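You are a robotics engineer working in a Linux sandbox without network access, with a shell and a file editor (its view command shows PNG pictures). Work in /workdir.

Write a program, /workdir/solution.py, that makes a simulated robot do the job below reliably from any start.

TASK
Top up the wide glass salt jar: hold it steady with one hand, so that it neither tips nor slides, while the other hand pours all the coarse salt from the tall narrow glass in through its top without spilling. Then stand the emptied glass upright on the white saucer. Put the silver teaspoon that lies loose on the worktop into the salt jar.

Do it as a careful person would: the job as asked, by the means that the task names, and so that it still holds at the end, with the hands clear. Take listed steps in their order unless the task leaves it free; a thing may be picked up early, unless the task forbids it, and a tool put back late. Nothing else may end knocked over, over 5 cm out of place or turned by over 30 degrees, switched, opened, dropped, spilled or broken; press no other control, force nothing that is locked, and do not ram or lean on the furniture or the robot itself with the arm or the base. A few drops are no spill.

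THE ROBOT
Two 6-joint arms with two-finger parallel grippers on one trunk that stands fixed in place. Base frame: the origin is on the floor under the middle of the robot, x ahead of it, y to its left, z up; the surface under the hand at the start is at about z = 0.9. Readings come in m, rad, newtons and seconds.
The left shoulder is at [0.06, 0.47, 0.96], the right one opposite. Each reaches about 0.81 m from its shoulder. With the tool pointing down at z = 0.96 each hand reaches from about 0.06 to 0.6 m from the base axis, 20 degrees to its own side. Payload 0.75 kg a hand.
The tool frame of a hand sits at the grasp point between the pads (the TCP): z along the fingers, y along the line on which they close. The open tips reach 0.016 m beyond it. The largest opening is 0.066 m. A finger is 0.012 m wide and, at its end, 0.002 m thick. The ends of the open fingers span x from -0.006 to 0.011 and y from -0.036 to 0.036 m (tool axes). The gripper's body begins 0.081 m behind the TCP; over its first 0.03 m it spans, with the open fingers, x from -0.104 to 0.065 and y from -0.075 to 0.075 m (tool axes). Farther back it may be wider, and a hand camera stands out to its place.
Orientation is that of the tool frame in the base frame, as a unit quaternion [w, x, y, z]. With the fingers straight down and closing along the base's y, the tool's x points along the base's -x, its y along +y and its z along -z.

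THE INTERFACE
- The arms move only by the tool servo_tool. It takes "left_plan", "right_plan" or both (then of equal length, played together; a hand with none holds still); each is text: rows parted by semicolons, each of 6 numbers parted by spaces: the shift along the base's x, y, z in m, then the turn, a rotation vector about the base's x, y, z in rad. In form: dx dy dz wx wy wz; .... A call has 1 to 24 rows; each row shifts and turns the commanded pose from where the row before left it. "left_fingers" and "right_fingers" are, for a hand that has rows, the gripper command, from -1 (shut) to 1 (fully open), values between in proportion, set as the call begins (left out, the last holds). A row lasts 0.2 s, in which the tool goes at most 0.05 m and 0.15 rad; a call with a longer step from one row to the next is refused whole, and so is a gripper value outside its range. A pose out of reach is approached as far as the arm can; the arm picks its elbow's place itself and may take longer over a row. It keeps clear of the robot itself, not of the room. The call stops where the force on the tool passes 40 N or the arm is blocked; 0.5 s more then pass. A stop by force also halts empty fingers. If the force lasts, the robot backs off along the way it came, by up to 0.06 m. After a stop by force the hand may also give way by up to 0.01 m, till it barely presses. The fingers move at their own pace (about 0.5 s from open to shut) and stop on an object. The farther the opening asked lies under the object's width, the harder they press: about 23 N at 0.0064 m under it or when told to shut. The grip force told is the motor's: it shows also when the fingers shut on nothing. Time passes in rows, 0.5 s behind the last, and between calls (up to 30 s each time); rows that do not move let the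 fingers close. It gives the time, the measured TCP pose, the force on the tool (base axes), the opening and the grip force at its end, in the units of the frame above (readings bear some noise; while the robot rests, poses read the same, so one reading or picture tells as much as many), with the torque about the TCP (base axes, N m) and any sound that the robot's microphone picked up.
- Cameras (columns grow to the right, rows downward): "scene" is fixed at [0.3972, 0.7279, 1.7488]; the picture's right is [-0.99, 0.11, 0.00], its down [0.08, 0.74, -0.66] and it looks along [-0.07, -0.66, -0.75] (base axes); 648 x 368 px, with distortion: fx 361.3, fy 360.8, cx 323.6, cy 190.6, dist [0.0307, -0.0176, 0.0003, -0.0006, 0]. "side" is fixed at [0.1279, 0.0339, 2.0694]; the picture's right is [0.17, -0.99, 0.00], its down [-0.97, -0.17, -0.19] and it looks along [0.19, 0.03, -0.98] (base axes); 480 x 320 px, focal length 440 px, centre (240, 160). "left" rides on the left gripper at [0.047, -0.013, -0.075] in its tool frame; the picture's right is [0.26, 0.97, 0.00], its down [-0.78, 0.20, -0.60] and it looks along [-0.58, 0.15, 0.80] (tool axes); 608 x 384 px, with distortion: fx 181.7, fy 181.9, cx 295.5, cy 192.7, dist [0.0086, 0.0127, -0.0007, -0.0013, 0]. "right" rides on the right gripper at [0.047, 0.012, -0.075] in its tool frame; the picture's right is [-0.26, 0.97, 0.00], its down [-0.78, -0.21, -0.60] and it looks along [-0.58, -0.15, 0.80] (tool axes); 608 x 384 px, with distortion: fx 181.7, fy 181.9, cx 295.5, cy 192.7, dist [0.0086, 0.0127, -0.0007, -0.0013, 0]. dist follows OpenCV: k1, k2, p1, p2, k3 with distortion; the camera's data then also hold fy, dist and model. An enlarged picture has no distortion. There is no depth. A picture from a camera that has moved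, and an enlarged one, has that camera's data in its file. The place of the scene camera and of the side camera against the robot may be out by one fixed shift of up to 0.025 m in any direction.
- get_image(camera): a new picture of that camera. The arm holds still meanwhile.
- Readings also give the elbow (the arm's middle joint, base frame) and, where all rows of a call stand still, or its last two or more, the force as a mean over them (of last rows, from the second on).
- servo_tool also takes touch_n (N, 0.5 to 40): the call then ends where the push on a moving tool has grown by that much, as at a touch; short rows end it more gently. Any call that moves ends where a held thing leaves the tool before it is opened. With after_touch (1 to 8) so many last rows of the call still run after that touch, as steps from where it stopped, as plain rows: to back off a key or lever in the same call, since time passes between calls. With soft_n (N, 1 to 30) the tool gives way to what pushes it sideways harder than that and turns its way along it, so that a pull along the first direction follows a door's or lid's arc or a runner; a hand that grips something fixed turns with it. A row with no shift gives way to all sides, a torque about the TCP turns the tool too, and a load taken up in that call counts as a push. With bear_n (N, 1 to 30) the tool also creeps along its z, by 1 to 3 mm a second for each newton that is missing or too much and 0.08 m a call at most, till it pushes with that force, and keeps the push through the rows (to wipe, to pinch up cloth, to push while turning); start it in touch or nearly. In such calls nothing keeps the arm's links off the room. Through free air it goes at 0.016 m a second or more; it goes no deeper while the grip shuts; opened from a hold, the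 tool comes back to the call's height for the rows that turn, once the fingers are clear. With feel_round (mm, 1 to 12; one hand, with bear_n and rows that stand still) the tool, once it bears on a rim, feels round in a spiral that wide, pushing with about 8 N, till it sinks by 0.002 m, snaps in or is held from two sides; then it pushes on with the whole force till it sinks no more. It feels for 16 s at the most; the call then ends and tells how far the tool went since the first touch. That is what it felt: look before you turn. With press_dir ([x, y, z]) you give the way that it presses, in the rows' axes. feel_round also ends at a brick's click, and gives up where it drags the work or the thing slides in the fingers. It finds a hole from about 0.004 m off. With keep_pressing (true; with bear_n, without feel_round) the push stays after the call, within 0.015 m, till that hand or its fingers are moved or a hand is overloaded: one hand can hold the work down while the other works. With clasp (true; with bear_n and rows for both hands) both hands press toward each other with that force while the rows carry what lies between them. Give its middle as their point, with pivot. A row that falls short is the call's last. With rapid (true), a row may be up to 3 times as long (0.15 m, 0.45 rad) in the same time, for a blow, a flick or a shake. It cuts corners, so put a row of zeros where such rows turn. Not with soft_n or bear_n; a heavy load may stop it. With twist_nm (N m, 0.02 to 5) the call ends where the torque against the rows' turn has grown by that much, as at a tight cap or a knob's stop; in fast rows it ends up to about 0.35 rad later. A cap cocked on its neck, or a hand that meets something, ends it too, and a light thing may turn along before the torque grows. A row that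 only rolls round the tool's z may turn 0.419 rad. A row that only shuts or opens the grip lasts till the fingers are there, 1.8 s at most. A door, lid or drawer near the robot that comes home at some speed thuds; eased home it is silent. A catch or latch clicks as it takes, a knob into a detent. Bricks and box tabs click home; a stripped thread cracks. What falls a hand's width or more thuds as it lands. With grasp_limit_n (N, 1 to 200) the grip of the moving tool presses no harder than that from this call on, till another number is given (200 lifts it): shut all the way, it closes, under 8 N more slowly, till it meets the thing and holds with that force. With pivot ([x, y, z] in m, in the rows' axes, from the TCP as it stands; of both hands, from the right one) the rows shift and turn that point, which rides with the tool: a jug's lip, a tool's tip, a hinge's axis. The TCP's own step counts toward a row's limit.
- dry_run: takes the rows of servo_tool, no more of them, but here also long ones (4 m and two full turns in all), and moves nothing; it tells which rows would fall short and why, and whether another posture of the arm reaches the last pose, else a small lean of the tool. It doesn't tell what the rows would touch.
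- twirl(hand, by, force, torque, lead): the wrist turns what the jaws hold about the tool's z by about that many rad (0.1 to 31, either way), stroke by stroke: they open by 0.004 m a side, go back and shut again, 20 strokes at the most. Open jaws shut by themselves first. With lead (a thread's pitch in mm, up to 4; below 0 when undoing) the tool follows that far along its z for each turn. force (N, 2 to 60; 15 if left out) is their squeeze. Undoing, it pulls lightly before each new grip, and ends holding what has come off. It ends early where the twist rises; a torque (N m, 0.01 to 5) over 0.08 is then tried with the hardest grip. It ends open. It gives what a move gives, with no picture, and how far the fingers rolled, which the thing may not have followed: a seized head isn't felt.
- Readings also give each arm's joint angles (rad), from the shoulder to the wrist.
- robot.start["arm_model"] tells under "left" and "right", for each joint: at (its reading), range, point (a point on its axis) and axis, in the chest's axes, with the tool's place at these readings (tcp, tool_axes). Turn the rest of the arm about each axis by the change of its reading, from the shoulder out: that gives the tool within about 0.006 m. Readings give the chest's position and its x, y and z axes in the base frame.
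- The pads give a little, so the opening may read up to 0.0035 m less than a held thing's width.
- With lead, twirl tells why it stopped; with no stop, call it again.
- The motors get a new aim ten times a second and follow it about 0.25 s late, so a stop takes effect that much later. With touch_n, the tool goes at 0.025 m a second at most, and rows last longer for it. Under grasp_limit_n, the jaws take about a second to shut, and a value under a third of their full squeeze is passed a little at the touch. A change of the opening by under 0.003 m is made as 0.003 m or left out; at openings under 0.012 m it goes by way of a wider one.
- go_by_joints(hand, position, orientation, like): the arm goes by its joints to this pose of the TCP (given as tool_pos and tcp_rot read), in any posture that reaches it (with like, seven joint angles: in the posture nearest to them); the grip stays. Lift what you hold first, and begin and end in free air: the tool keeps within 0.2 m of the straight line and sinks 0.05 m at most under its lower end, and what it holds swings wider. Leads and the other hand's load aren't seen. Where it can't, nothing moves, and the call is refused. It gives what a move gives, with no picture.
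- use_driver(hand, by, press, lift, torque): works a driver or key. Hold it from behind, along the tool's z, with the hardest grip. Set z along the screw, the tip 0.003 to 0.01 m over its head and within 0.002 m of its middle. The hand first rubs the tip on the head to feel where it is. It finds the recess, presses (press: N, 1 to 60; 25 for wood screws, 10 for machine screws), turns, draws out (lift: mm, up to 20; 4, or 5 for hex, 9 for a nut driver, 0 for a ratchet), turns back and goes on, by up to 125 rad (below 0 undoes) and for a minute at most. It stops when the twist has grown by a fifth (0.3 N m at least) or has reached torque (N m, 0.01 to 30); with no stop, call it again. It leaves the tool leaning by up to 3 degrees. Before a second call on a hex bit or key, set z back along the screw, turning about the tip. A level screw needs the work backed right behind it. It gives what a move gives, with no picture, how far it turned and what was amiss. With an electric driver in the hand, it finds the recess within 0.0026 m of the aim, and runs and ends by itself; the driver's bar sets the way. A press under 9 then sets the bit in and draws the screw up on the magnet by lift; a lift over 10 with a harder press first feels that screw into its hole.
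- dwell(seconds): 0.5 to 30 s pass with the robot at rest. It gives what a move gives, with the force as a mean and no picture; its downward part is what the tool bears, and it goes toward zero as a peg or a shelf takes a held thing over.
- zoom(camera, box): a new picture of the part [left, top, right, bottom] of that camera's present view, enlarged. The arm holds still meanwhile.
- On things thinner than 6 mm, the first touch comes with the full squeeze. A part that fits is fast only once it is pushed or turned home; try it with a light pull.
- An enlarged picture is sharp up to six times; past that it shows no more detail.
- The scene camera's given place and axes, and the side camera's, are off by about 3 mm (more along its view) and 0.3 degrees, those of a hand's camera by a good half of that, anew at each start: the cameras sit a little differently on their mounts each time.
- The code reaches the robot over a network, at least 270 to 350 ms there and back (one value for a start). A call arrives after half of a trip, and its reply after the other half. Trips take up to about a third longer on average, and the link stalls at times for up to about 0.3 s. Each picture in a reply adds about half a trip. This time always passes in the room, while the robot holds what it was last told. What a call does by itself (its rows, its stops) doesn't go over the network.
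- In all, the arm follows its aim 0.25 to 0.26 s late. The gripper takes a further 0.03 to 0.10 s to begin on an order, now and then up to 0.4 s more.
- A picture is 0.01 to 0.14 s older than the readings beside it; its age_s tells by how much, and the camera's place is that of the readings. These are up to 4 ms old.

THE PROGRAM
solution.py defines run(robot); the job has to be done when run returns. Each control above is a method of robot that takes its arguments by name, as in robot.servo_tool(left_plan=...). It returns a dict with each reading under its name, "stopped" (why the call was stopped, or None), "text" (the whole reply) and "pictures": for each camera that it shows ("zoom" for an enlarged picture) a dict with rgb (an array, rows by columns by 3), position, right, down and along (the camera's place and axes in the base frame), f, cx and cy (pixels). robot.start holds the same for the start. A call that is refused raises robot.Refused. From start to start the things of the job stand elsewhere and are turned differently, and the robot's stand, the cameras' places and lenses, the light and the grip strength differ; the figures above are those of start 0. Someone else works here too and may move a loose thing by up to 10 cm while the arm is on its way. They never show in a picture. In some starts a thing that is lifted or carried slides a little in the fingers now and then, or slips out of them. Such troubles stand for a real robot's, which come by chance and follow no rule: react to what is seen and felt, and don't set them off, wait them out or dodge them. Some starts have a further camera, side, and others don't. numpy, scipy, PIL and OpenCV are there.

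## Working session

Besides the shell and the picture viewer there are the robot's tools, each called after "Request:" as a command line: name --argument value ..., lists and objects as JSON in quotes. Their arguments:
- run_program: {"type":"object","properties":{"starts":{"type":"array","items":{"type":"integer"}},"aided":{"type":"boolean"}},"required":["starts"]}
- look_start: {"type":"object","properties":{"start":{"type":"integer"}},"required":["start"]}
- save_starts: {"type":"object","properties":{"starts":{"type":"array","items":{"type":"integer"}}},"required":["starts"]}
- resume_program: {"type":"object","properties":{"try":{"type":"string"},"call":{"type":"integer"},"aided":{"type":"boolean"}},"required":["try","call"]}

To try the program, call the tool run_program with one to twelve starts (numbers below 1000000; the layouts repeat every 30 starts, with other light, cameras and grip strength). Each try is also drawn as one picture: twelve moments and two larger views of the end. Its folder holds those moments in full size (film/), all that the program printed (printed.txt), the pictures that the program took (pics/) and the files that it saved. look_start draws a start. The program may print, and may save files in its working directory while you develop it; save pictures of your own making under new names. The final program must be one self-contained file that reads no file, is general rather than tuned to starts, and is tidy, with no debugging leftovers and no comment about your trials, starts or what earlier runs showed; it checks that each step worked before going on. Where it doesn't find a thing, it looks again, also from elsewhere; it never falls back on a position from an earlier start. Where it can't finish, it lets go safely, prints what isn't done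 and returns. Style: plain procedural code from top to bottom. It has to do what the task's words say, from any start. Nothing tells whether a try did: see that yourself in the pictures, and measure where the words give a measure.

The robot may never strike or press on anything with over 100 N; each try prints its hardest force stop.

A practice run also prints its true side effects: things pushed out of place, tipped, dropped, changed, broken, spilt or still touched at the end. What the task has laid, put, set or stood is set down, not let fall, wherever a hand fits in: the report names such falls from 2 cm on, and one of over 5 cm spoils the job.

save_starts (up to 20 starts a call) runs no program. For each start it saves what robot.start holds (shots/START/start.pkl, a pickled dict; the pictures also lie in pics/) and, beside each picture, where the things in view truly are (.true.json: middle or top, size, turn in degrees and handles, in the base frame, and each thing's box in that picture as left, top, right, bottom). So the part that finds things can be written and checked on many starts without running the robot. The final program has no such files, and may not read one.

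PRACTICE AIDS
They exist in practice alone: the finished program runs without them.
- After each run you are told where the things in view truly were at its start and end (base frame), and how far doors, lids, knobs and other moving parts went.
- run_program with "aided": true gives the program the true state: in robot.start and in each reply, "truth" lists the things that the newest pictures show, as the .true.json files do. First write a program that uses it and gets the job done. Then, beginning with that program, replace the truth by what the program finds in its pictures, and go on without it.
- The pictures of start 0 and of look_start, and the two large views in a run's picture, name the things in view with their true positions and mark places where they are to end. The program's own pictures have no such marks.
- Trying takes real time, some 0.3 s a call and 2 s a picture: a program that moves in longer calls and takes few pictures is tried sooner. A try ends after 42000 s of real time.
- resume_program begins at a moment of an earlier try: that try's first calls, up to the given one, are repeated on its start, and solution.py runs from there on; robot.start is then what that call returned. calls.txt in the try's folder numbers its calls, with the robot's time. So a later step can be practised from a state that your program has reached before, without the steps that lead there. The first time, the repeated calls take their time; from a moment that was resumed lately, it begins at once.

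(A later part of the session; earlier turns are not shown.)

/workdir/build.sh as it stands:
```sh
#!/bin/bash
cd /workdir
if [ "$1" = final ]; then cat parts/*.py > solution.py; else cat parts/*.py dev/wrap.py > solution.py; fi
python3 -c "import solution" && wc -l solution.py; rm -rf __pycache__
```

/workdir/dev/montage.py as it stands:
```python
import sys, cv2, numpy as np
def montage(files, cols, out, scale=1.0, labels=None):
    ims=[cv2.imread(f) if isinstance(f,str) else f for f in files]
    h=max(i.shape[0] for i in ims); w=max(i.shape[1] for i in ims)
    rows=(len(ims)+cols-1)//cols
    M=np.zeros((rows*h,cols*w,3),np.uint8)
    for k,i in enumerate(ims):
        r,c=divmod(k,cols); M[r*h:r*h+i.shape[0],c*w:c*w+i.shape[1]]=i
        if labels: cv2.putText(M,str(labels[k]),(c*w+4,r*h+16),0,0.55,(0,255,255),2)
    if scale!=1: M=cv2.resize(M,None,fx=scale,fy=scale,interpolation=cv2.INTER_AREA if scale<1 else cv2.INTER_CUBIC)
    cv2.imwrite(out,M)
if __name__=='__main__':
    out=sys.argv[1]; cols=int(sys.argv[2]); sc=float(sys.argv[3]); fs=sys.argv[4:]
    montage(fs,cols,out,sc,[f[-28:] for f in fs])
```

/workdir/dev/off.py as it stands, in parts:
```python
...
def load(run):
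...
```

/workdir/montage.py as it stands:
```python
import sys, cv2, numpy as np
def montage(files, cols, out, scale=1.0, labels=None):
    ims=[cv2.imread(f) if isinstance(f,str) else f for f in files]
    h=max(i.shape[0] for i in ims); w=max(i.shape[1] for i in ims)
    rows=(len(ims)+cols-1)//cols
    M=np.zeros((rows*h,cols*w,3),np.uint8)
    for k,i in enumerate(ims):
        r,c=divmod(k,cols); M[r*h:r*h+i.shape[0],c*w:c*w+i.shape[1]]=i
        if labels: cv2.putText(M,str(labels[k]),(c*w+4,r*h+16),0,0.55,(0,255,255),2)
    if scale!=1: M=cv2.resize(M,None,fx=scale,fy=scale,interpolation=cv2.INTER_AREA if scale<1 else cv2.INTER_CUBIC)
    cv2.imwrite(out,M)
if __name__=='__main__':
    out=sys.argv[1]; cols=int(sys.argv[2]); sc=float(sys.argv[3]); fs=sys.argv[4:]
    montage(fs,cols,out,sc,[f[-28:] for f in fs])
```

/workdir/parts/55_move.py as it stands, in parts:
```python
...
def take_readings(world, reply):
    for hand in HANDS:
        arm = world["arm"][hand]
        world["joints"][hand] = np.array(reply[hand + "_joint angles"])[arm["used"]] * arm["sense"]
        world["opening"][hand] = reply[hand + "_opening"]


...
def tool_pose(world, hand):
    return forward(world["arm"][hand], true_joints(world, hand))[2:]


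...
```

```bash
cd /workdir && cat parts/70_see.py parts/75_survey.py
```

```text
# ---------------------------------------------------------------- finding things by their outlines

# Round things: radius and height of the lower and of the upper edge.
PROFILES = {"jar": (0.0605, 0.002, JAR_RADIUS, 0.118), "glass": (GLASS_FOOT, 0.002, 0.0305, GLASS_HEIGHT),
            "saucer": (SAUCER_RADIUS, 0.012, SAUCER_RADIUS, SAUCER_HEIGHT)}
# One side of the spoon, from the handle's end to the bowl's tip: the edge's place, and its slope outward.
SPOON_EDGE = np.array([[-0.0675, 0, 0.003, 180], [-0.064, 0.005, 0.003, 120], [-0.055, 0.0068, 0.003, 90],
                       [-0.04, 0.006, 0.004, 90], [-0.025, 0.005, 0.004, 90], [-0.01, 0.0042, 0.004, 90],
                       [0.005, 0.0035, 0.005, 90], [0.017, 0.0032, 0.006, 90], [0.029, 0.009, 0.008, 135],
                       [0.036, 0.013, 0.008, 110], [0.045, 0.014, 0.008, 88], [0.054, 0.0122, 0.008, 70],
                       [0.062, 0.008, 0.008, 50], [0.0675, 0, 0.008, 0]]) * [1, 1, 1, DEG]


def outline(name, eye, grow):
    """Points in order round a thing's outline, grown by `grow`, as seen from `eye`; all in the thing's frame."""
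    if name == "spoon":
        side = SPOON_EDGE[:, :3] + grow * heading_vector(SPOON_EDGE[:, 3])
        side[:, 1] = np.maximum(side[:, 1], 0)
        return np.vstack([side, side[-2:0:-1] * [1, -1, 1]])
    foot, low, rim, high = PROFILES[name]
    edge = np.arccos(np.minimum(rim / np.hypot(eye[..., :1], eye[..., 1:2]), 1))
    near, up = np.linspace(-1, 1, 11), np.linspace(0, 1, 10)[1:-1]
    top = np.where(eye[..., 2:] > high, np.pi + (np.pi - edge) * np.linspace(-1, 1, 17), edge * np.linspace(1, -1, 17))
    azimuth = np.concatenate([edge * near, edge + 0 * up, top, -edge + 0 * up], -1) + np.arctan2(eye[..., 1:2], eye[..., :1])
    share = np.r_[0 * near, up, np.ones(17), up[::-1]][:, None]
    return ((foot + grow + share * (rim - foot)) * heading_vector(azimuth)
            + (low + share * (high - low) + (2 * share - 1) * grow / 2) * UP)


def outline_fit(world, shots, name, poses, reach):
    """For each pose, how clearly the shots show the thing lighter than its surroundings: up to 1."""
    total, seen = 0, 0.25
    for shot in shots:
        camera = camera_pose(world, shot)
        if "open" not in shot:
            shot["open"] = open_view(world, shot)
        blur = 0.45 * reach * shot["focal"][0] / max(np.linalg.norm(poses[0].mean(0) - camera[0]), 0.08)
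        light = cv2.GaussianBlur(shot["light"], (0, 0), max(blur, 0.4))
        eye = np.einsum("...i,...ij->...j", camera[0] - poses[0], poses[1])
        inner, outer = (carry_points(poses, outline(name, eye, grow)).astype(np.float32) for grow in (-reach, reach))
        rays = outer - camera[0].astype(np.float32)
        behind = camera[0][:2] + rays[..., :2] * (TOP - camera[0][2]) / np.minimum(rays[..., 2:], -1e-3)
        rays /= np.linalg.norm(rays, axis=-1, keepdims=True)
        weight = np.linalg.norm(np.roll(rays, 1, -2) - np.roll(rays, -1, -2), axis=-1)
        weight *= np.where((np.abs(behind - [0.48, 0]) < [0.26, 0.5]).all(-1), 1, 0.3) / weight.sum(-1, keepdims=True)
        inner, outer = to_pixels(shot, camera, inner), to_pixels(shot, camera, outer)
        weight *= sample(shot["open"], inner) * sample(shot["open"], outer)
        total = total + (weight * np.tanh((sample(light, inner) - sample(light, outer)) / 0.5)).sum(-1)
        seen = seen + weight.sum(-1)
    return total / seen


def standing(settings, height=0.0):
    """Poses of things that stand or lie at (x, y, heading)."""
    return settings * [1, 1, 0] + (TOP + height) * UP, about(2, settings[..., 2])


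def refine(world, shots, name, setting, steps, poses=standing):
    """Climb to the best fitting setting within about three `steps`; return it with its fit."""
    grid = np.stack(np.meshgrid(*[step * np.arange(-2, 3) if step else [0] for step in steps]), -1)
    for scale in (1, 0.5, 0.25, 0.1):
        settings = setting + scale * grid.reshape(-1, len(steps))
        setting = settings[outline_fit(world, shots, name, poses(settings), max(scale * steps[0], 0.001)).argmax()]
    return setting, outline_fit(world, shots, name, poses(setting[None]), 0.003)[0]


def search(world, shots, name, low, high):
    """The best fitting (x, y, heading) of a thing in a rectangle of the worktop, and its fit."""
    headings = np.arange(30) * 12 * DEG if name == "spoon" else [0]
    settings = np.stack(np.meshgrid(*(np.arange(a, b, 0.01) for a, b in zip(low, high)), headings), -1).reshape(-1, 3)
    for other, (thing, _) in world["things"].items():
        if other != name and other in TUBES:
            apart = np.linalg.norm(settings[:, :2] - thing[:2], axis=1)
            settings = settings[apart > TUBES[other][1] + TUBES.get(name, (0, 0))[1] - 0.015]
    fit = np.concatenate([outline_fit(world, shots, name, standing(part), 0.008)
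                          for part in np.array_split(settings, len(settings) // 8000 + 1)])
    found = []
    for _ in range(4):
        best = settings[fit.argmax()]
        found.append(refine(world, shots, name, best, [0.004, 0.004, 0.08 * (name == "spoon")]))
        fit[(np.linalg.norm(settings[:, :2] - best[:2], axis=1) < 0.03) & (np.cos(settings[:, 2] - best[2]) > 0.5)] = -1
    return max(found, key=lambda result: result[1])


# ---------------------------------------------------------------- first look round

# Where the left hand looks at the worktop from (position; heading, pitch, roll); the right one mirrors it.
VIEWPOINTS = (((0.26, 0.08, 1.14), (25, 20, -160)), ((0.28, -0.03, 1.12), (-40, 20, 135)),
              ((0.29, -0.07, 1.13), (-95, 20, -30)), ((0.27, 0.02, 1.11), (-115, 65, -165)),
              ((0.47, 0.42, 1.12), (-95, 45, -10)))
PARKED = ((0.07, 0.21, 1.07), (-88, 65, 0))
FOUND, SEEN = 0.35, 0.2                     # least fit of an outline: in a search, and in one close look


def go_to_viewpoint(robot, world, hand, viewpoint):
    mirror = 1 if hand == "left" else -1
    axes = tool_axes(*(np.array(viewpoint[1]) * [mirror, 1, mirror] * DEG))
    return travel(robot, world, hand, inverse(world["arm"][hand], np.array(viewpoint[0]) * [1, mirror, 1], axes))


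def snap(robot, world, camera):
    return make_shot(world, camera, robot.get_image(camera=camera)["pictures"][camera])


def zoom_on(robot, world, camera, points):
    """An enlarged shot by a fixed camera that takes in these points; None if they are out of its view."""
    whole = world["overview"][camera]
    pixels = to_pixels(whole, camera_pose(world, whole), np.asarray(points))
    size = whole["light"].shape[::-1]
    low, high = np.clip(pixels.min(0), 0, size), np.clip(pixels.max(0), 0, size)
    if (high - low).min() >= 12:
        box = [int(value) for value in np.r_[low, high]]
        return make_shot(world, camera, robot.zoom(camera=camera, box=box)["pictures"]["zoom"])


def picture_worktop(robot, world):
    """Shots of the worktop in strips, by each fixed camera."""
    strips = [[[x, y + side, TOP] for x in (0.24, 0.72) for side in (-0.18, 0.18)] for y in (-0.34, 0.02, 0.38)]
    return {camera: [shot for shot in (zoom_on(robot, world, camera, strip) for strip in strips) if shot]
            for camera in world["overview"]}


def tour(robot, world, hand, viewpoints):
    return [snap(robot, world, hand) for viewpoint in viewpoints if go_to_viewpoint(robot, world, hand, viewpoint)]


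def find_things(world, shots, names):
    """Search the whole worktop for these things; True if all are found."""
    for name in names:
        world["things"].pop(name, None)
    for name in names:
        setting, fit = search(world, shots, name, (0.22, -0.52), (0.72, 0.54))
        if fit > FOUND:
            world["things"][name] = standing(setting)
    return all(name in world["things"] for name in names)


def survey(robot, world):
    """Picture the worktop with every camera, calibrate arms and cameras by that, and find the things."""
    for hand in HANDS:
        go_to_viewpoint(robot, world, hand, PARKED)
    world["survey"], world["tied"] = picture_worktop(robot, world), []
    shots = tour(robot, world, "left", VIEWPOINTS)
    go_to_viewpoint(robot, world, "left", PARKED)
    shots += tour(robot, world, "right", VIEWPOINTS)
    calibrate(world, shots + (world["survey"]["scene"] if len(world["survey"]) > 1 else []), (44, 10, 4))
    for hand in HANDS:
        if sum(bool(shot["ties"]) for shot in shots if shot["camera"] == hand) < 3:
            return False
    shots += sum(world["survey"].values(), [])
    if not find_things(world, shots, ("saucer", "jar", "glass", "spoon")):
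        return False
    map_clutter(world, shots)
    return True


def look_round(robot, world, hands=()):
    """Look whether the loose things are still in their places, and follow those that were moved."""
    corners = [thing + [x, y, z] for thing, _ in world["things"].values()
               for x in (-0.16, 0.16) for y in (-0.16, 0.16) for z in (0, 0.12)]
    shots = [snap(robot, world, hand) for hand in hands]
    shots += [shot for shot in (zoom_on(robot, world, camera, corners) for camera in world["overview"]) if shot]
    for name in world["loose"] & set(world["things"]):
        place, axes = world["things"][name]
        still = outline_fit(world, shots, name, (place[None], axes[None]), 0.003)[0]
        if still < 0.55:
            setting, fit = search(world, shots, name, place[:2] - 0.13, place[:2] + 0.13)
            if fit > max(FOUND, still + 0.1):
                world["things"][name] = standing(setting)
    return shots


def close_look(world, shot, name):
    """Set a thing's place by a hand's camera alone, which is free of the arm's errors; False if it isn't there."""
    place, axes = world["things"][name]
    setting = np.array([place[0], place[1], np.arctan2(axes[1, 0], axes[0, 0])])
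    setting, fit = refine(world, [shot], name, setting, [0.002, 0.002, 0.03 * (name == "spoon")])
    if fit > SEEN:
        world["things"][name] = standing(setting)
    return fit > SEEN


def new_world(robot):
    start = robot.start
    world = {"arm": {hand: read_arm(start, hand) for hand in HANDS}, "joints": {}, "opening": {},
             "calibration": np.zeros(len(CALIBRATION_SPREAD)), "tied": [], "survey": {}, "things": {},
             "loose": {"jar", "glass", "saucer", "spoon"}, "holding": dict.fromkeys(HANDS),
             "sag": dict.fromkeys(HANDS, SAG), "load": dict.fromkeys(HANDS, NO_LOAD),
             "clutter": clutter_distances(True)}
    take_readings(world, start)
    world["aim"] = dict(world["joints"])
    world["overview"] = {camera: make_shot(world, camera, picture)
                         for camera, picture in start["pictures"].items() if camera not in HANDS}
    return world
```

```bash
cd /workdir && cat parts/80_job.py parts/85_spoonjob.py dev/wrap.py dev/off.py dev/marks.py dev/ov.py
```

```text
# ---------------------------------------------------------------- the glass and the jar

RIM_OPENING = 0.034


def held_pose(world, hand, grip):
    """Pose of a gripped thing."""
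    position, axes = tool_pose(world, hand)
    return position + axes @ grip[0], axes @ grip[1]


def grip_of(world, hand, pose):
    """Pose of a thing in the tool's frame."""
    position, axes = tool_pose(world, hand)
    return (pose[0] - position) @ axes, axes.T @ pose[1]


def has_moved(world, name, before):
    return np.linalg.norm(world["things"][name][0] - before[0]) > 0.012 or world["things"][name][1][:, 0] @ before[1][:, 0] < 0.98


def come_to(robot, world, hand, name, pose):
    """Bring a hand to a pose before a thing, and see that the thing is still there."""
    before = world["things"][name]
    joints = inverse(world["arm"][hand], *pose)
    if not (np.isfinite(joints).all() and travel(robot, world, hand, joints)):
        return False
    shots = look_round(robot, world, [hand])
    return close_look(world, shots[0], name) and not has_moved(world, name, before)


def take_glass(robot, world, grip, heading):
    """Grip the standing glass from the side."""
    def grasp(distance):
        return backed_off(tool_for(grip, world["things"]["glass"][0], about(2, heading)), distance)

    set_fingers(robot, world, "right", OPEN)
    if not (come_to(robot, world, "right", "glass", grasp(STAND_OFF))
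            and go_straight(robot, world, "right", grasp(0.055))
            and close_look(world, snap(robot, world, "right"), "glass")
            and settle(robot, world, "right", grasp(0.055))
            and go_straight(robot, world, "right", grasp(0), 0.25, 0.003)):
        return False
    world["holding"]["right"], world["taken from"] = "glass", world["things"].pop("glass")[0]
    foot, axes = grip_of(world, "right", (world["taken from"], about(2, heading)))
    world["grip"] = foot - (foot[1] - 0.06 * axes[1, 2] * -1) * np.array([0, 1, 0]), axes
    world["load"]["right"] = glass_balls(world["grip"])
    set_fingers(robot, world, "right", 0)
    return has_glass(world)


def has_glass(world):
    return world["holding"]["right"] == "glass" and 0.045 < world["opening"]["right"] < 0.063


def hold_jar(robot, world):
    """Pinch the jar's rim with the left hand, where it leaves room for the pour."""
    plan = plan_hold(world)
    if plan is None:
        return False
    offset, axes = plan["hold"][0] - world["things"]["jar"][0], plan["hold"][1]

    def hold(share):
        return off_rim((world["things"]["jar"][0] + offset, axes), share)

    set_fingers(robot, world, "left", RIM_OPENING)
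    if not come_to(robot, world, "left", "jar", hold(1)):
        return False
    world["holding"]["left"] = "jar"
    if not (go_straight(robot, world, "left", hold(0.6), 0.25, 0.003) and go_straight(robot, world, "left", hold(0), 0.25)):
        return False
    return 0.002 < set_fingers(robot, world, "left", 0, force=8) < 0.018


def release_jar(robot, world):
    if world["holding"]["left"] == "jar":
        set_fingers(robot, world, "left", RIM_OPENING)
        go_straight(robot, world, "left", off_rim(tool_pose(world, "left")), within=0.01)
        world["holding"]["left"] = None


def carry_glass(robot, world, foot, heading):
    """Carry the glass, upright, till its foot is at this place."""
    def postures(settings):
        return inverse(world["arm"]["right"], *tool_for(world["grip"], settings[..., :3], about(2, settings[..., 3])))

    place, axes = held_pose(world, "right", world["grip"])
    if place[2] < TOP + 0.018:
        if not go_straight(robot, world, "right", raised(tool_pose(world, "right"), TOP + 0.022 - place[2]), within=0.01):
            return False
        place, axes = held_pose(world, "right", world["grip"])
    path = find_route(world, "right", np.r_[place, np.arctan2(axes[1, 0], axes[0, 0])], np.r_[foot, heading], postures,
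                      np.array([0.08, 0.08, 0.1, 0.3]))
    return path is not None and follow(robot, world, "right", path, 0.5) and has_glass(world)


def check_grip(robot, world, shots):
    """See how the glass sits in the fingers now; it may have slid or swung."""
    place, axes = held_pose(world, "right", world["grip"])
    pivot = 0.06 * UP

    def poses(settings):
        swung = axes @ about(1, settings[..., 2])
        return place + (pivot + settings[..., :2] @ [[1, 0, 0], [0, 0, 1]]) @ axes.T - swung @ pivot, swung

    setting, fit = refine(world, shots, "glass", np.zeros(3), [0.005, 0.005, 0.08], poses)
    mark("grip", np.round(setting * 1000), fit, outline_fit(world, shots, "glass", poses(np.zeros((1, 3))), 0.003)[0])
    if fit > max(SEEN, outline_fit(world, shots, "glass", poses(np.zeros((1, 3))), 0.003)[0] + 0.08):
        world["grip"] = grip_of(world, "right", poses(setting))
        world["load"]["right"] = glass_balls(world["grip"])


def pour_salt(robot, world):
    """Take the glass, hold the jar, and pour till the glass is empty."""
    for _ in range(3):
        plan = plan_grasp(world)
        if plan is None or take_glass(robot, world, plan["grip"], plan["heading"]) or world["holding"]["right"]:
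            break
    if not has_glass(world):
        return False
    for _ in range(3):
        held = hold_jar(robot, world)
        if held or world["holding"]["left"]:
            break
    if not held:
        return False
    close_look(world, snap(robot, world, "left"), "jar")
    ways, joints, cost = pour_options(world, world["grip"], None)
    best = (cost + 0.3 * posture_distance(joints[:, 0], true_joints(world, "right"))).argmin()
    poses = pour_poses(world["things"]["jar"][0], *ways[best][:, None])
    if cost[best] > 40 or not carry_glass(robot, world, poses[0][0], ways[best][0]):
        return False
    check_grip(robot, world, look_round(robot, world, ["right"]))
    path = inverse(world["arm"]["right"], *tool_for(world["grip"], *poses))
    if not np.isfinite(path).all():
        return False
    poured = follow(robot, world, "right", path[:6], 0.5) and follow(robot, world, "right", path[6:], 0.15)
    if poured:
        take_readings(world, robot.dwell(seconds=2))
        snap(robot, world, "right")
    tilt = np.arccos(held_pose(world, "right", world["grip"])[1][2, 2])
    follow(robot, world, "right", path[POUR[:, 0] < tilt + 0.01][::-1], 0.6)
    return poured and has_glass(world)


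def set_glass_down(robot, world, foot, heading):
    """Lower the glass, which hangs over this place, till it stands; let go and draw back."""
    pose = tool_for(world["grip"], foot, about(2, heading))
    if not (go_straight(robot, world, "right", raised(pose, 0.02), within=0.002)
            and go_straight(robot, world, "right", raised(pose, 0.006), 0.15, 0.01)):
        return False
    sink_to_touch(robot, world, "right", 0.016)
    let_go_of_glass(robot, world, foot[2])
    return True


def let_go_of_glass(robot, world, height):
    place = held_pose(world, "right", world["grip"])[0]
    set_fingers(robot, world, "right", OPEN)
    world["things"]["glass"] = np.array([place[0], place[1], height]), np.eye(3)
    world["holding"]["right"], world["load"]["right"] = None, NO_LOAD
    go_straight(robot, world, "right", backed_off(tool_pose(world, "right"), STAND_OFF), 0.3, 0.01)


def stand_glass(robot, world):
    """Stand the emptied glass on the saucer."""
    release_jar(robot, world)
    go_to_viewpoint(robot, world, "left", ((0.42, 0.2, 1.12), (-95, 70, 0)))
    if not has_glass(world):
        return False
    for _ in range(3):
        saucer = world["things"]["saucer"]
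        cost, joints = side_approaches(world, world["grip"], saucer[0] + SAUCER_WELL * UP)
        heading = HEADINGS[(cost + 0.3 * posture_distance(joints, true_joints(world, "right"))).argmin()]
        if not carry_glass(robot, world, saucer[0] + 0.04 * UP, heading):
            return False
        check_grip(robot, world, look_round(robot, world, HANDS))
        if not has_moved(world, "saucer", saucer):
            break
    else:
        return False
    if not set_glass_down(robot, world, world["things"]["saucer"][0] + SAUCER_WELL * UP, heading):
        return False
    world["loose"] -= {"glass", "saucer"}
    look_round(robot, world, HANDS)
    go_to_viewpoint(robot, world, "right", PARKED)
    return True


# ---------------------------------------------------------------- the spoon

def take_spoon(robot, world, floor):
    """Pinch the spoon's handle and lift it."""
    grip = plan_spoon(world, floor)
    if grip is None:
        return False

    def grasp(height):
        return raised(tool_for(grip, *world["things"]["spoon"]), height)

    set_fingers(robot, world, "left", SPOON_OPENING)
    if not (come_to(robot, world, "left", "spoon", grasp(0.05))
            and go_straight(robot, world, "left", grasp(0.02), within=0.002)
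            and close_look(world, snap(robot, world, "left"), "spoon")
            and go_straight(robot, world, "left", grasp(0.005), 0.15, 0.003)):
        return False
    sink_to_touch(robot, world, "left", 0.012)
    world["spoon grip"] = grip_of(world, "left", world["things"]["spoon"])
    set_fingers(robot, world, "left", 0)
    go_straight(robot, world, "left", grasp(0.05), 0.25, 0.01)
    if not 0.005 < world["opening"]["left"] < 0.016:
        return False
    del world["things"]["spoon"]
    world["holding"]["left"], world["load"]["left"] = "spoon", spoon_balls(world["spoon grip"])
    return True


def put_spoon(robot, world):
    floor = 0.01
    if not take_spoon(robot, world, floor):
        return False
    cost, pose = best_way_in(world, world["spoon grip"], floor)
    print('way in', cost)
    if not travel(robot, world, "left", inverse(world["arm"]["left"], *raised(pose, 0.135))):
        return False
    J = world["things"]["jar"][0]
    for z in (0.11, 0.08, 0.06, 0.04, 0.02, 0.0):
        go_straight(robot, world, "left", raised(pose, z), 0.2, 0.01)
        mark('into', z)
        snap(robot, world, "left")
        for c in world["overview"]: zoom_on(robot, world, c, [J + [x, y, h] for x in (-.08, .08) for y in (-.08, .08) for h in (0, .18)])
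        if abs(LOG[-4 - (len(world["overview"]) > 1)][2]["left_contact_force"][2]) > 25: break
    set_fingers(robot, world, "left", 0.024)
    world["holding"]["left"], world["load"]["left"] = None, NO_LOAD
    go_straight(robot, world, "left", raised(pose, 0.135), within=0.01)
    go_to_viewpoint(robot, world, "left", PARKED)
    for c in world["overview"]: zoom_on(robot, world, c, [J + [x, y, h] for x in (-.08, .08) for y in (-.08, .08) for h in (0, .18)])
    return True


def run(robot):
    world = new_world(robot)
    for step in (survey, pour_salt, stand_glass, put_spoon):
        ok = step(robot, world)
        mark(step.__name__, ok)
        print(step.__name__, ok)
        if step is survey and not ok:
            return


# ================= dev wrapper
import pickle, time, traceback
LOG = []
WORLD = []
_new_world = new_world
def new_world(robot):
    w = _new_world(robot); WORLD.append(w); return w
def _snapshot():
    if not WORLD: return {}
    w = WORLD[0]
    return {k: (dict(w[k]) if isinstance(w[k], dict) else w[k]) for k in ('calibration', 'aim', 'things', 'sag', 'load', 'spoon grip', 'grip', 'holding') if k in w}
def mark(*a):
    LOG.append(('mark', {'text': ' '.join(str(x) for x in a)}, {}, _snapshot()))
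class Proxy:
    def __init__(self, robot):
        self.robot = robot; self.start = robot.start; self.Refused = robot.Refused
        LOG.append(('start', {}, robot.start, {}))
    def __getattr__(self, name):
        def call(**k):
            r = getattr(self.robot, name)(**k)
            LOG.append((name, k, r, _snapshot()))
            if r.get('stopped') or 'out of reach' in r.get('text', ''): print('  [%d] STOP %s %s' % (len(LOG) - 1, r.get('stopped'), r['text'][:200]))
            return r
        return call
def _traced(name, show=lambda a, r: r):
    f = globals()[name]
    def g(*a, **k):
        r = f(*a, **k)
        mark(name, *[x for x in a if isinstance(x, str)], '->', show(a, r))
        return r
    globals()[name] = g
for _n in ('take_glass', 'hold_jar', 'come_to', 'carry_glass', 'set_glass_down', 'take_spoon', 'sink_to_touch', 'travel', 'set_fingers', 'close_look'):
    _traced(_n)
_traced('search', lambda a, r: '%s %.2f' % (np.round(r[0], 4), r[1]))
_traced('plan_grasp', lambda a, r: r and '%.1f h%.0f' % (r['cost'], r['heading'] / DEG))
_traced('plan_hold', lambda a, r: r and '%.1f' % r['cost'])
_run = run
def run(robot):
    try:
        _run(Proxy(robot))
    except Exception:
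        traceback.print_exc()
    mark('end')
    pickle.dump(LOG, open('log.pkl', 'wb'))
import pickle, sys, glob, time
sys.path.insert(0,'/workdir')
src=''.join(open(f).read() for f in sorted(glob.glob('/workdir/parts/*.py')))
open('/tmp/parts_all.py','w').write(src)
exec(compile(src,'/tmp/parts_all.py','exec'))
from montage import montage
np.set_printoptions(precision=2,suppress=True,linewidth=200)
NAMES={'salt jar':'jar','beer glass':'glass','saucer':'saucer','long teaspoon':'spoon'}
class R_: pass
def load(run):
    if not run.startswith('/'): run='/workdir/runs/'+run.split('/')[-1]
    L=pickle.load(open(run+'/log.pkl','rb'))
    r0=R_(); r0.start=L[0][2]
    world=new_world(r0)
    shots={}; T={}
    for i,e in enumerate(L):
        n,k,r=e[:3]
        if 'time' in r: take_readings(world,r)
        T={**T,**{NAMES[t['name']]:t for t in r.get('truth',[]) if t['name'] in NAMES}}
        for c,p in r.get('pictures',{}).items():
            s=make_shot(world,k.get('camera',c),p); s['zoomed']=c=='zoom'; s['truth']=T; s['snap']=e[3]; s['index']=i
            shots[i if i else c]=s
    if 'calibration' in L[-1][3]: world['calibration']=L[-1][3]['calibration']
    return L,world,shots
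def ring(c,r,z,n=48):
    return np.r_[c[:2],0]+r*heading_vector(np.arange(n)*2*np.pi/n)+z*UP
def dots(im,shot,pose,P,col,sc):
    for u in to_pixels(shot,pose,np.asarray(P)):
        if u[0]>-100: cv2.circle(im,tuple(np.rint(((u+0.5)*sc-0.5)*16).astype(int)),12,col,-1,cv2.LINE_AA,4)
def canvas(shot,sc=1,gam=0.7):
    im=np.ascontiguousarray((255*(shot['rgb'][...,::-1]/255.)**gam).astype(np.uint8))
    return cv2.resize(im,None,fx=sc,fy=sc,interpolation=cv2.INTER_CUBIC)
def overlay(world,shot,sc=1,gam=0.7):
    im=canvas(shot,sc,gam); pose=camera_pose(world,shot)
    for k,t in shot['truth'].items():
        c=np.array(t['centre'])
        if k=='jar': P=np.vstack([ring(c,0.061,c[2]+0.06),ring(c,0.063,c[2]-0.059)])
        if k=='glass': P=np.vstack([ring(c,0.031,c[2]+0.0625,24),ring(c,0.026,c[2]-0.0625,24)])
        if k=='saucer': P=ring(c,0.062,c[2]+0.007)
        if k=='spoon': P=c+np.linspace(-0.0675,0.0675,10)[:,None]*heading_vector(np.array(t['yaw']*DEG))
        dots(im,shot,pose,P,(0,0,255),sc)
    for h in HANDS:
        _,_,p,R=forward(world['arm'][h],shot['joints'][h]+world['calibration'][OFFSETS[h]]); g=shot['opening'][h]/2+0.001
        dots(im,shot,pose,carry_points((p,R),np.array([[x,s*g,0.016] for x in (-0.004,0.007) for s in (-1,1)])),(0,255,0),sc)
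    return im
import pickle,sys
L=pickle.load(open(sys.argv[1]+'/log.pkl','rb'))
out=[]
for i,e in enumerate(L):
    if e[0]=='mark': out.append('\n[%d] %s:'%(i,e[1]['text']))
    elif e[2].get('pictures') and i: out.append(' %d%s%s'%(i,e[1].get('camera','')[:2],'z' if e[0]=='zoom' else ''))
print(''.join(out))
from off import *
L,world,shots=load(sys.argv[1]); cols=int(sys.argv[2]); sc=float(sys.argv[3]); idx=[int(a) for a in sys.argv[4:]]
montage([overlay(world,shots[i],sc) for i in idx],cols,'/workdir/v/m1.png',1,idx)
```

```bash
cd /workdir && ./build.sh
```

```text
1260 solution.py
```

Request:
run_program --starts '[1,3]' --aided true

```text
start 1: the program ran to its end; ended at 257 s after 98 calls; force stops 0; side effects: none; picture: runs/007_start1/film.png
truly, at the start (base frame, m): salt jar middle [0.335, 0.172, 0.959], turned 21.0 degrees; beer glass middle [0.499, -0.251, 0.963], turned 30.0 degrees; saucer middle [0.298, -0.284, 0.907], turned 60.0 degrees; long teaspoon middle [0.385, 0.362, 0.904], turned -63.0 degrees; oven function knob middle [0.262, -0.623, 0.8], turned to 0.0 degrees (shut 0.0, open 180.0); dishwasher start button middle [0.238, -0.359, 0.783], slid to -0.0 (shut 0.0, open 0.002); washer programme dial middle [0.192, 0.641, 0.793], turned to 0.0 degrees (shut 0.0, open 270.0); oven temperature knob middle [0.262, -0.693, 0.8], turned to 0.0 degrees (shut 0.0, open 275.0); slotted turner middle [0.635, -0.475, 0.951], turned -49.0 degrees; dishwasher half load button middle [0.238, -0.261, 0.783], slid to -0.0 (shut 0.0, open 0.002); saucepan middle [0.451, -0.802, 0.967], turned 75.0 degrees
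truly, at the end (base frame, m): salt jar middle [0.333, 0.174, 0.959], turned 24.0 degrees; beer glass middle [0.307, -0.29, 0.969], turned 27.0 degrees; saucer middle [0.298, -0.284, 0.907], turned 60.0 degrees; long teaspoon middle [0.385, 0.362, 0.904], turned -63.0 degrees; dishwasher delay button middle [0.238, -0.224, 0.783], slid to -0.0 (shut 0.0, open 0.002); dishwasher half load button middle [0.238, -0.261, 0.783], slid to -0.0 (shut 0.0, open 0.002); fork middle [0.731, 0.257, 0.982], turned 117.0 degrees; wooden fork middle [0.752, 0.126, 1.029], turned 88.0 degrees; nylon scraper middle [0.741, 0.11, 1.011], turned 73.0 degrees; dishwasher start button middle [0.238, -0.359, 0.783], slid to -0.0 (shut 0.0, open 0.002); plastic cooking spoon middle [0.775, 0.137, 1.047], turned 101.0 degrees; fork middle [0.746, 0.279, 0.973], turned 96.0 degrees; fork middle [0.76, 0.243, 0.999], turned -18.0 degrees; tongs arm middle [0.726, 0.039, 0.996], turned to 0.2 degrees (shut 0.0, open 18.0); fork middle [0.774, 0.202, 0.999], turned -83.0 degrees; fork middle [0.76, 0.29, 0.984], turned 90.0 degrees
truly, parts that move: oven function knob turns from 0 (shut) to 180 (open) degrees: 0 at the start, 0 to 0 on the way, 0 at the end; dishwasher start button slides from 0 (shut) to 2 (open) mm: -0 at the start, -0 to -0 on the way, -0 at the end; washer programme dial turns from 0 (shut) to 270 (open) degrees: 0 at the start, 0 to 0 on the way, 0 at the end; oven temperature knob turns from 0 (shut) to 275 (open) degrees: 0 at the start, 0 to 0 on the way, 0 at the end; dishwasher half load button slides from 0 (shut) to 2 (open) mm: -0 at the start, -0 to -0 on the way, -0 at the end; dishwasher power button slides from 0 (shut) to 2 (open) mm: -0 at the start, -0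 to -0 on the way, -0 at the end; dishwasher eco button slides from 0 (shut) to 2 (open) mm: -0 at the start, -0 to -0 on the way, -0 at the end; dishwasher auto button slides from 0 (shut) to 2 (open) mm: -0 at the start, -0 to -0 on the way, -0 at the end
survey True
pour_salt True
stand_glass True
put_spoon False

start 3: the program ran to its end; ended at 343 s after 159 calls; force stops 0; side effects: none; picture: runs/007_start3/film.png
truly, at the start (base frame, m): salt jar middle [0.382, 0.118, 0.959], turned -2.0 degrees; beer glass middle [0.381, -0.045, 0.963], turned -117.0 degrees; saucer middle [0.347, -0.324, 0.907], turned -19.0 degrees; long teaspoon middle [0.397, 0.32, 0.904], turned 96.0 degrees; saucepan middle [0.451, -0.752, 0.967], turned 75.0 degrees; dishwasher start button middle [0.238, -0.309, 0.783], slid to -0.0 (shut 0.0, open 0.002); slotted turner middle [0.635, -0.425, 0.951], turned -49.0 degrees; washer programme dial middle [0.192, 0.691, 0.793], turned to 0.0 degrees (shut 0.0, open 270.0)
truly, at the end (base frame, m): salt jar middle [0.382, 0.113, 0.959], turned -8.0 degrees; beer glass middle [0.344, -0.323, 0.969], turned -163.0 degrees; saucer middle [0.347, -0.324, 0.907], turned -19.0 degrees; long teaspoon middle [0.381, 0.116, 0.967], turned -162.0 degrees; dishwasher power button middle [0.238, 0.163, 0.783], slid to -0.0 (shut 0.0, open 0.002); dishwasher half load button middle [0.238, -0.211, 0.783], slid to -0.0 (shut 0.0, open 0.002); dishwasher delay button middle [0.238, -0.174, 0.783], slid to -0.0 (shut 0.0, open 0.002); dishwasher eco button middle [0.238, 0.119, 0.783], slid to -0.0 (shut 0.0, open 0.002); dishwasher auto button middle [0.238, 0.087, 0.783], slid to -0.0 (shut 0.0, open 0.002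); dishwasher intensive button middle [0.238, 0.055, 0.783], slid to -0.0 (shut 0.0, open 0.002); dishwasher quick button middle [0.238, 0.023, 0.783], slid to -0.0 (shut 0.0, open 0.002)
truly, parts that move: dishwasher start button slides from 0 (shut) to 2 (open) mm: -0 at the start, -0 to -0 on the way, -0 at the end; washer programme dial turns from 0 (shut) to 270 (open) degrees: 0 at the start, 0 to 0 on the way, 0 at the end; dishwasher intensive button slides from 0 (shut) to 2 (open) mm: -0 at the start, -0 to -0 on the way, -0 at the end; dishwasher delay button slides from 0 (shut) to 2 (open) mm: -0 at the start, -0 to -0 on the way, -0 at the end; tongs arm turns from 0 (shut) to 18 (open) degrees: 0.2 at the start, 0.2 to 0.2 on the way, 0.2 at the end; dishwasher quick button slides from 0 (shut) to 2 (open) mm: -0 at the start, -0 to -0 on the way, -0 at the end; dishwasher auto button slides from 0 (shut) to 2 (open) mm: -0 at the start, -0 to -0 on the way, -0 at the end; dishwasher eco button slides from 0 (shut) to 2 (open) mm: -0 at the start, -0 to -0 on the way, -0 at the end
survey True
pour_salt True
stand_glass True
way in 2.4562123247913528
put_spoon True
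```

```bash
cd /workdir && python3 dev/marks.py runs/007_start1 && python3 dev/marks.py runs/007_start3
```

```text
[2] travel left -> True:
[4] travel right -> True: 5scz 6scz 7scz 8siz 9siz 10siz
[13] travel left -> True: 14le
[16] travel left -> True: 17le
[20] travel left -> True: 21le
[24] travel left -> True: 25le
[28] travel left -> True: 29le
[31] travel left -> True:
[34] travel right -> True: 35ri
[37] travel right -> True: 38ri
[41] travel right -> True: 42ri
[45] travel right -> True: 46ri
[49] travel right -> True: 50ri
[51] search saucer -> [ 0.298  -0.2856  0.    ] 0.90:
[52] search jar -> [0.34   0.1714 0.    ] 0.82:
[53] search glass -> [ 0.5   -0.255  0.   ] 0.72:
[54] search spoon -> [ 0.539 -0.439  0.008] 0.54:
[55] survey True:
[56] plan_grasp -> 3.3 h-38:
[58] set_fingers right -> 0.066:
[61] travel right -> True: 62ri 63scz 64siz
[65] search spoon -> [ 0.537 -0.439  0.   ] 0.50:
[66] close_look glass -> True:
[67] come_to right glass -> True: 69ri
[70] close_look glass -> True:
[77] set_fingers right -> 0.0524:
[78] take_glass -> True:
[79] plan_hold -> 3.0:
[81] set_fingers left -> 0.0341:
[84] travel left -> True: 85le 86scz 87siz
[88] close_look jar -> True:
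[89] come_to left jar -> True:
[93] set_fingers left -> 0.0115:
[94] hold_jar -> True: 95le
[96] close_look jar -> True:
[99] carry_glass -> True: 100ri 101scz 102siz
[103] grip [ -6.   5. 104.] 0.5088976 0.37937006: 109ri
[112] pour_salt True:
[114] set_fingers left -> 0.0344:
[118] travel left -> True:
[120] carry_glass -> True: 121le 122ri 123scz 124siz
[125] search spoon -> [ 0.623  -0.44    3.0736] 0.50:
[126] grip [ -13.   13. -148.] 0.23139574 0.08548257:
[134] sink_to_touch right -> True:
[136] set_fingers right -> 0.066:
[138] set_glass_down -> True: 139le 140ri 141scz 142siz
[143] search spoon -> [ 0.638  -0.4414  3.1216] 0.46:
[146] travel right -> True:
[147] stand_glass True:
[148] take_spoon -> False:
[149] put_spoon False:
[150] end:

[2] travel left -> True:
[4] travel right -> True: 5scz 6scz 7scz 8siz 9siz 10siz
[13] travel left -> True: 14le
[16] travel left -> True: 17le
[20] travel left -> True: 21le
[24] travel left -> True: 25le
[28] travel left -> True: 29le
[31] travel left -> True:
[34] travel right -> True: 35ri
[37] travel right -> True: 38ri
[41] travel right -> True: 42ri
[45] travel right -> True: 46ri
[49] travel right -> True: 50ri
[51] search saucer -> [ 0.355  -0.3156  0.    ] 0.85:
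[52] search jar -> [0.3826 0.128  0.    ] 0.80:
[53] search glass -> [ 0.384  -0.0356  0.    ] 0.65:
[54] search spoon -> [0.3924 0.3282 1.6955] 0.68:
[55] survey True:
[56] plan_grasp -> 3.1 h-7:
[58] set_fingers right -> 0.066:
[61] travel right -> True: 62ri 63scz 64siz
[65] close_look glass -> True:
[66] come_to right glass -> True: 68ri
[69] close_look glass -> False:
[70] take_glass -> False:
[71] plan_grasp -> 3.1 h-7:
[73] set_fingers right -> 0.066:
[75] travel right -> True: 76ri 77scz 78siz
[79] search glass -> [ 0.3838 -0.036   0.    ] 0.63:
[80] close_look glass -> True:
[81] come_to right glass -> True: 84ri
[85] close_look glass -> True:
[89] set_fingers right -> 0.0529:
[90] take_glass -> True:
[91] plan_hold -> 2.8:
[93] set_fingers left -> 0.034:
[96] travel left -> True: 97le 98scz 99siz
[100] close_look jar -> True:
[101] come_to left jar -> True:
[110] set_fingers left -> 0.0062:
[111] hold_jar -> True: 112le
[113] close_look jar -> True:
[117] carry_glass -> True: 118ri 119scz 120siz
[121] search jar -> [0.3836 0.1201 0.    ] 0.57:
[122] grip [ 6.  2. -4.] 0.5524486 0.25905618: 128ri
[131] pour_salt True:
[133] set_fingers left -> 0.0342:
[137] travel left -> True:
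[139] carry_glass -> True: 140le 141ri 142scz 143siz
[144] grip [ 11.  -2. 216.] 0.25852436 0.18200453:
[152] sink_to_touch right -> True:
[154] set_fingers right -> 0.0657:
[156] set_glass_down -> True: 157le 158ri 159scz 160siz
[163] travel right -> True:
[164] stand_glass True:
[166] set_fingers left -> 0.0302:
[169] travel left -> True: 170le 171scz 172siz
[173] close_look spoon -> True:
[174] come_to left spoon -> True: 176le
[177] close_look spoon -> True:
[186] sink_to_touch left -> True:
[188] set_fingers left -> 0.0114:
[190] take_spoon -> True:
[194] travel left -> True:
[196] into 0.11: 197le 198scz 199siz
[201] into 0.08: 202le 203scz 204siz
[206] into 0.06: 207le 208scz 209siz
[211] into 0.04: 212le 213scz 214siz
[216] into 0.02: 217le 218scz 219siz
[221] into 0.0: 222le 223scz 224siz
[226] set_fingers left -> 0.0244:
[229] travel left -> True: 230scz 231siz
[232] put_spoon True:
[233] end:
```

View /workdir/runs/007_start3/film.png

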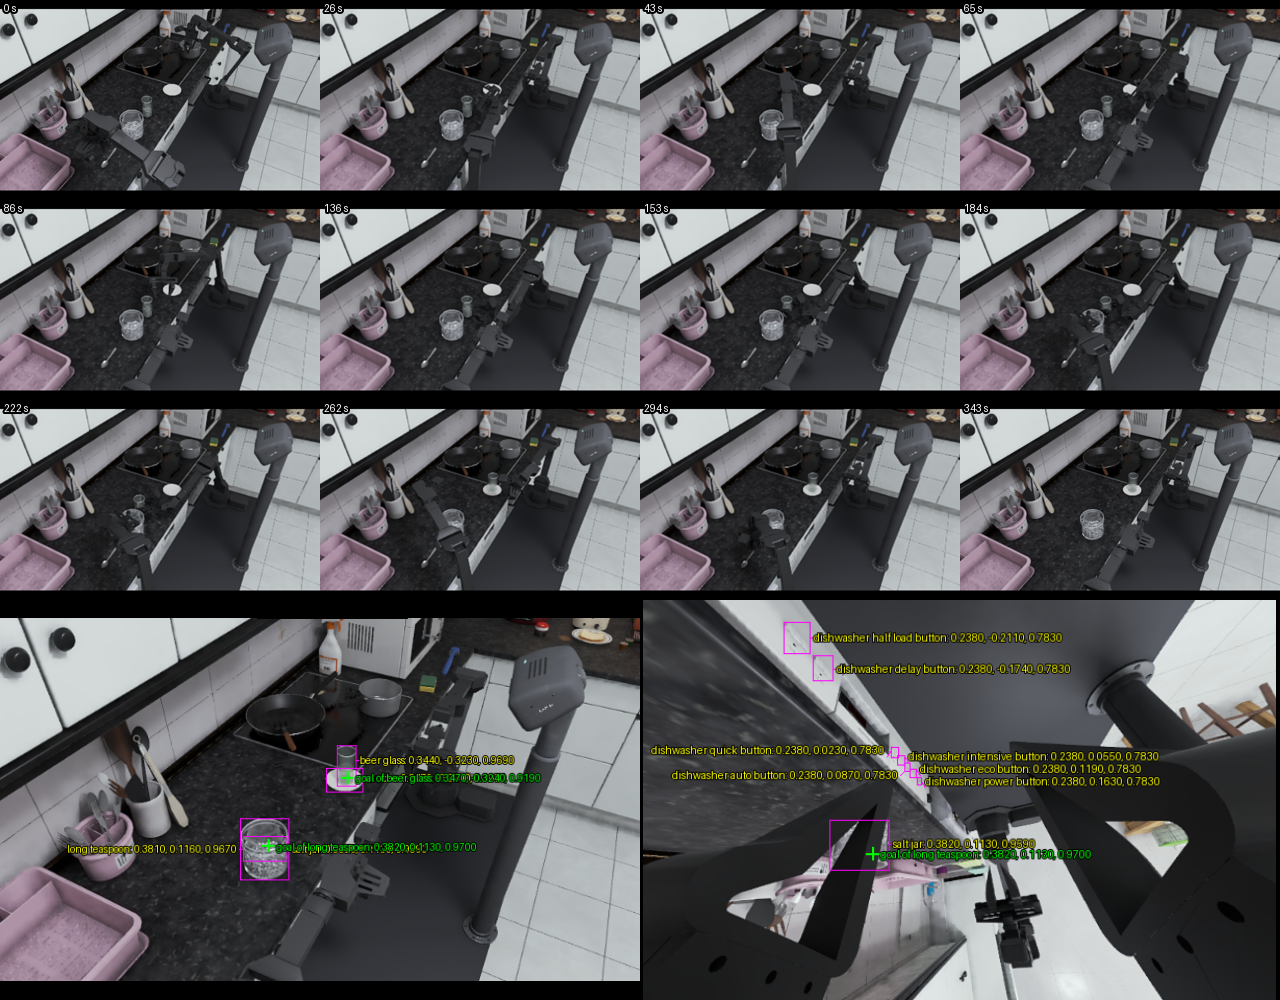

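```bash
cd /workdir/dev && python3 - <<'E'
from off import *
L,world,shots=load('007_start3')
for i in range(186,232):
    n,k,r=L[i][:3]
    if n=='mark': print(i,k['text'])
    if n=='servo_tool':
        take_readings(world,r)
        t=[x for x in r.get('truth',[]) if 'teaspoon' in x['name']]
        print(i,np.round(tool_pose(world,'left')[0],4),r['left_contact_force'],r['left_opening'],t and (t[0]['centre'],t[0].get('size'),t[0].get('yaw')))
print(np.round(world['calibration']*1000))
print(L[230][2]['truth'][:4])
E
python3 mo.py 007_start3 3 1 197 202 207 212 217 222 2>&1 | tail -2; cat mo.py
```

```text
186 sink_to_touch left -> True
187 [0.4  0.29 0.92] [0.3, -1.4, 8.8] 0.0114 ([0.397, 0.32, 0.904], [0.135, 0.028, 0.009], 96.0)
188 set_fingers left -> 0.0114
189 [0.4  0.28 0.97] [0.2, -0.1, -9.8] 0.0114 ([0.396, 0.317, 0.954], [0.135, 0.028, 0.009], 96.0)
190 take_spoon -> True
191 [0.45 0.25 1.11] [0.7, 0.4, -9.3] 0.0114 ([0.5, 0.242, 1.11], [0.135, 0.028, 0.009], 10.0)
192 [0.42 0.2  1.18] [-9.6, 14.3, -14.0] 0.0114 ([0.437, 0.148, 1.16], [0.135, 0.028, 0.009], -73.0)
193 [0.39 0.13 1.15] [0.8, 0.1, 4.5] 0.0114 ([0.379, 0.112, 1.102], [0.135, 0.028, 0.009], -166.0)
194 travel left -> True
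195 [0.39 0.13 1.11] [10.6, -19.7, 8.2] 0.0114 ([0.377, 0.112, 1.069], [0.135, 0.028, 0.009], -168.0)
196 into 0.11
200 [0.39 0.13 1.09] [10.2, -19.0, 6.1] 0.0114 ([0.377, 0.115, 1.042], [0.135, 0.028, 0.009], -167.0)
201 into 0.08
205 [0.39 0.13 1.07] [1.1, -3.8, 6.2] 0.0114 ([0.378, 0.114, 1.027], [0.135, 0.028, 0.009], -166.0)
206 into 0.06
210 [0.39 0.13 1.05] [0.4, -2.0, 6.1] 0.0114 ([0.378, 0.114, 1.004], [0.135, 0.028, 0.009], -166.0)
211 into 0.04
215 [0.39 0.13 1.03] [1.8, -3.5, 6.8] 0.0114 ([0.377, 0.114, 0.985], [0.135, 0.028, 0.009], -167.0)
216 into 0.02
220 [0.39 0.13 1.01] [0.5, -2.0, 7.0] 0.0114 ([0.374, 0.114, 0.971], [0.135, 0.028, 0.009], -165.0)
221 into 0.0
225 [0.39 0.13 1.01] [-1.0, 1.5, 3.0] 0.0244 ([0.381, 0.116, 0.967], [0.135, 0.028, 0.009], -162.0)
226 set_fingers left -> 0.0244
227 [0.39 0.13 1.14] [-8.5, 16.2, -11.8] 0.0244 ([0.381, 0.116, 0.967], [0.135, 0.028, 0.009], -162.0)
228 [0.07 0.21 1.07] [-0.6, -11.7, 7.7] 0.0244 ([0.381, 0.116, 0.967], [0.135, 0.028, 0.009], -162.0)
229 travel left -> True
[  1.  -4.  15.  55.  10.  -9.   8.   1.  -5.  29. -52. -19.  -0.  -1.  -1.   1.   2.   0.   0.   2.   2.   1.  -0.  -0.  -9.  -6.  -2.  -5.   2.  14.   8.   6.   4.  -0.  -3.  19.  -9.  -4.  13.]
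[{'name': 'salt jar', 'centre': [0.382, 0.113, 0.959], 'size': [0.126, 0.126, 0.119], 'yaw': -8.0, 'tilt': 0, 'foot_top_z': [0.9, 1.019]}, {'name': 'beer glass', 'centre': [0.344, -0.323, 0.969], 'size': [0.062, 0.062, 0.125], 'yaw': -163.0, 'tilt': 0, 'foot_top_z': [0.906, 1.031]}, {'name': 'saucer', 'centre': [0.347, -0.324, 0.907], 'size': [0.124, 0.124, 0.014], 'yaw': -19.0, 'tilt': 0, 'foot_top_z': [0.9, 0.914]}, {'name': 'long teaspoon', 'centre': [0.381, 0.116, 0.967], 'size': [0.135, 0.028, 0.009], 'yaw': -162.0, 'tilt': 35, 'foot_top_z': [0.923, 1.01]}]
from off import *
L,world,shots=load(sys.argv[1]); cols=int(sys.argv[2]); sc=float(sys.argv[3]); idx=[int(a) for a in sys.argv[4:]]
montage([canvas(shots[i],sc,0.8) for i in idx],cols,'/workdir/v/m1.png',1,idx)
```

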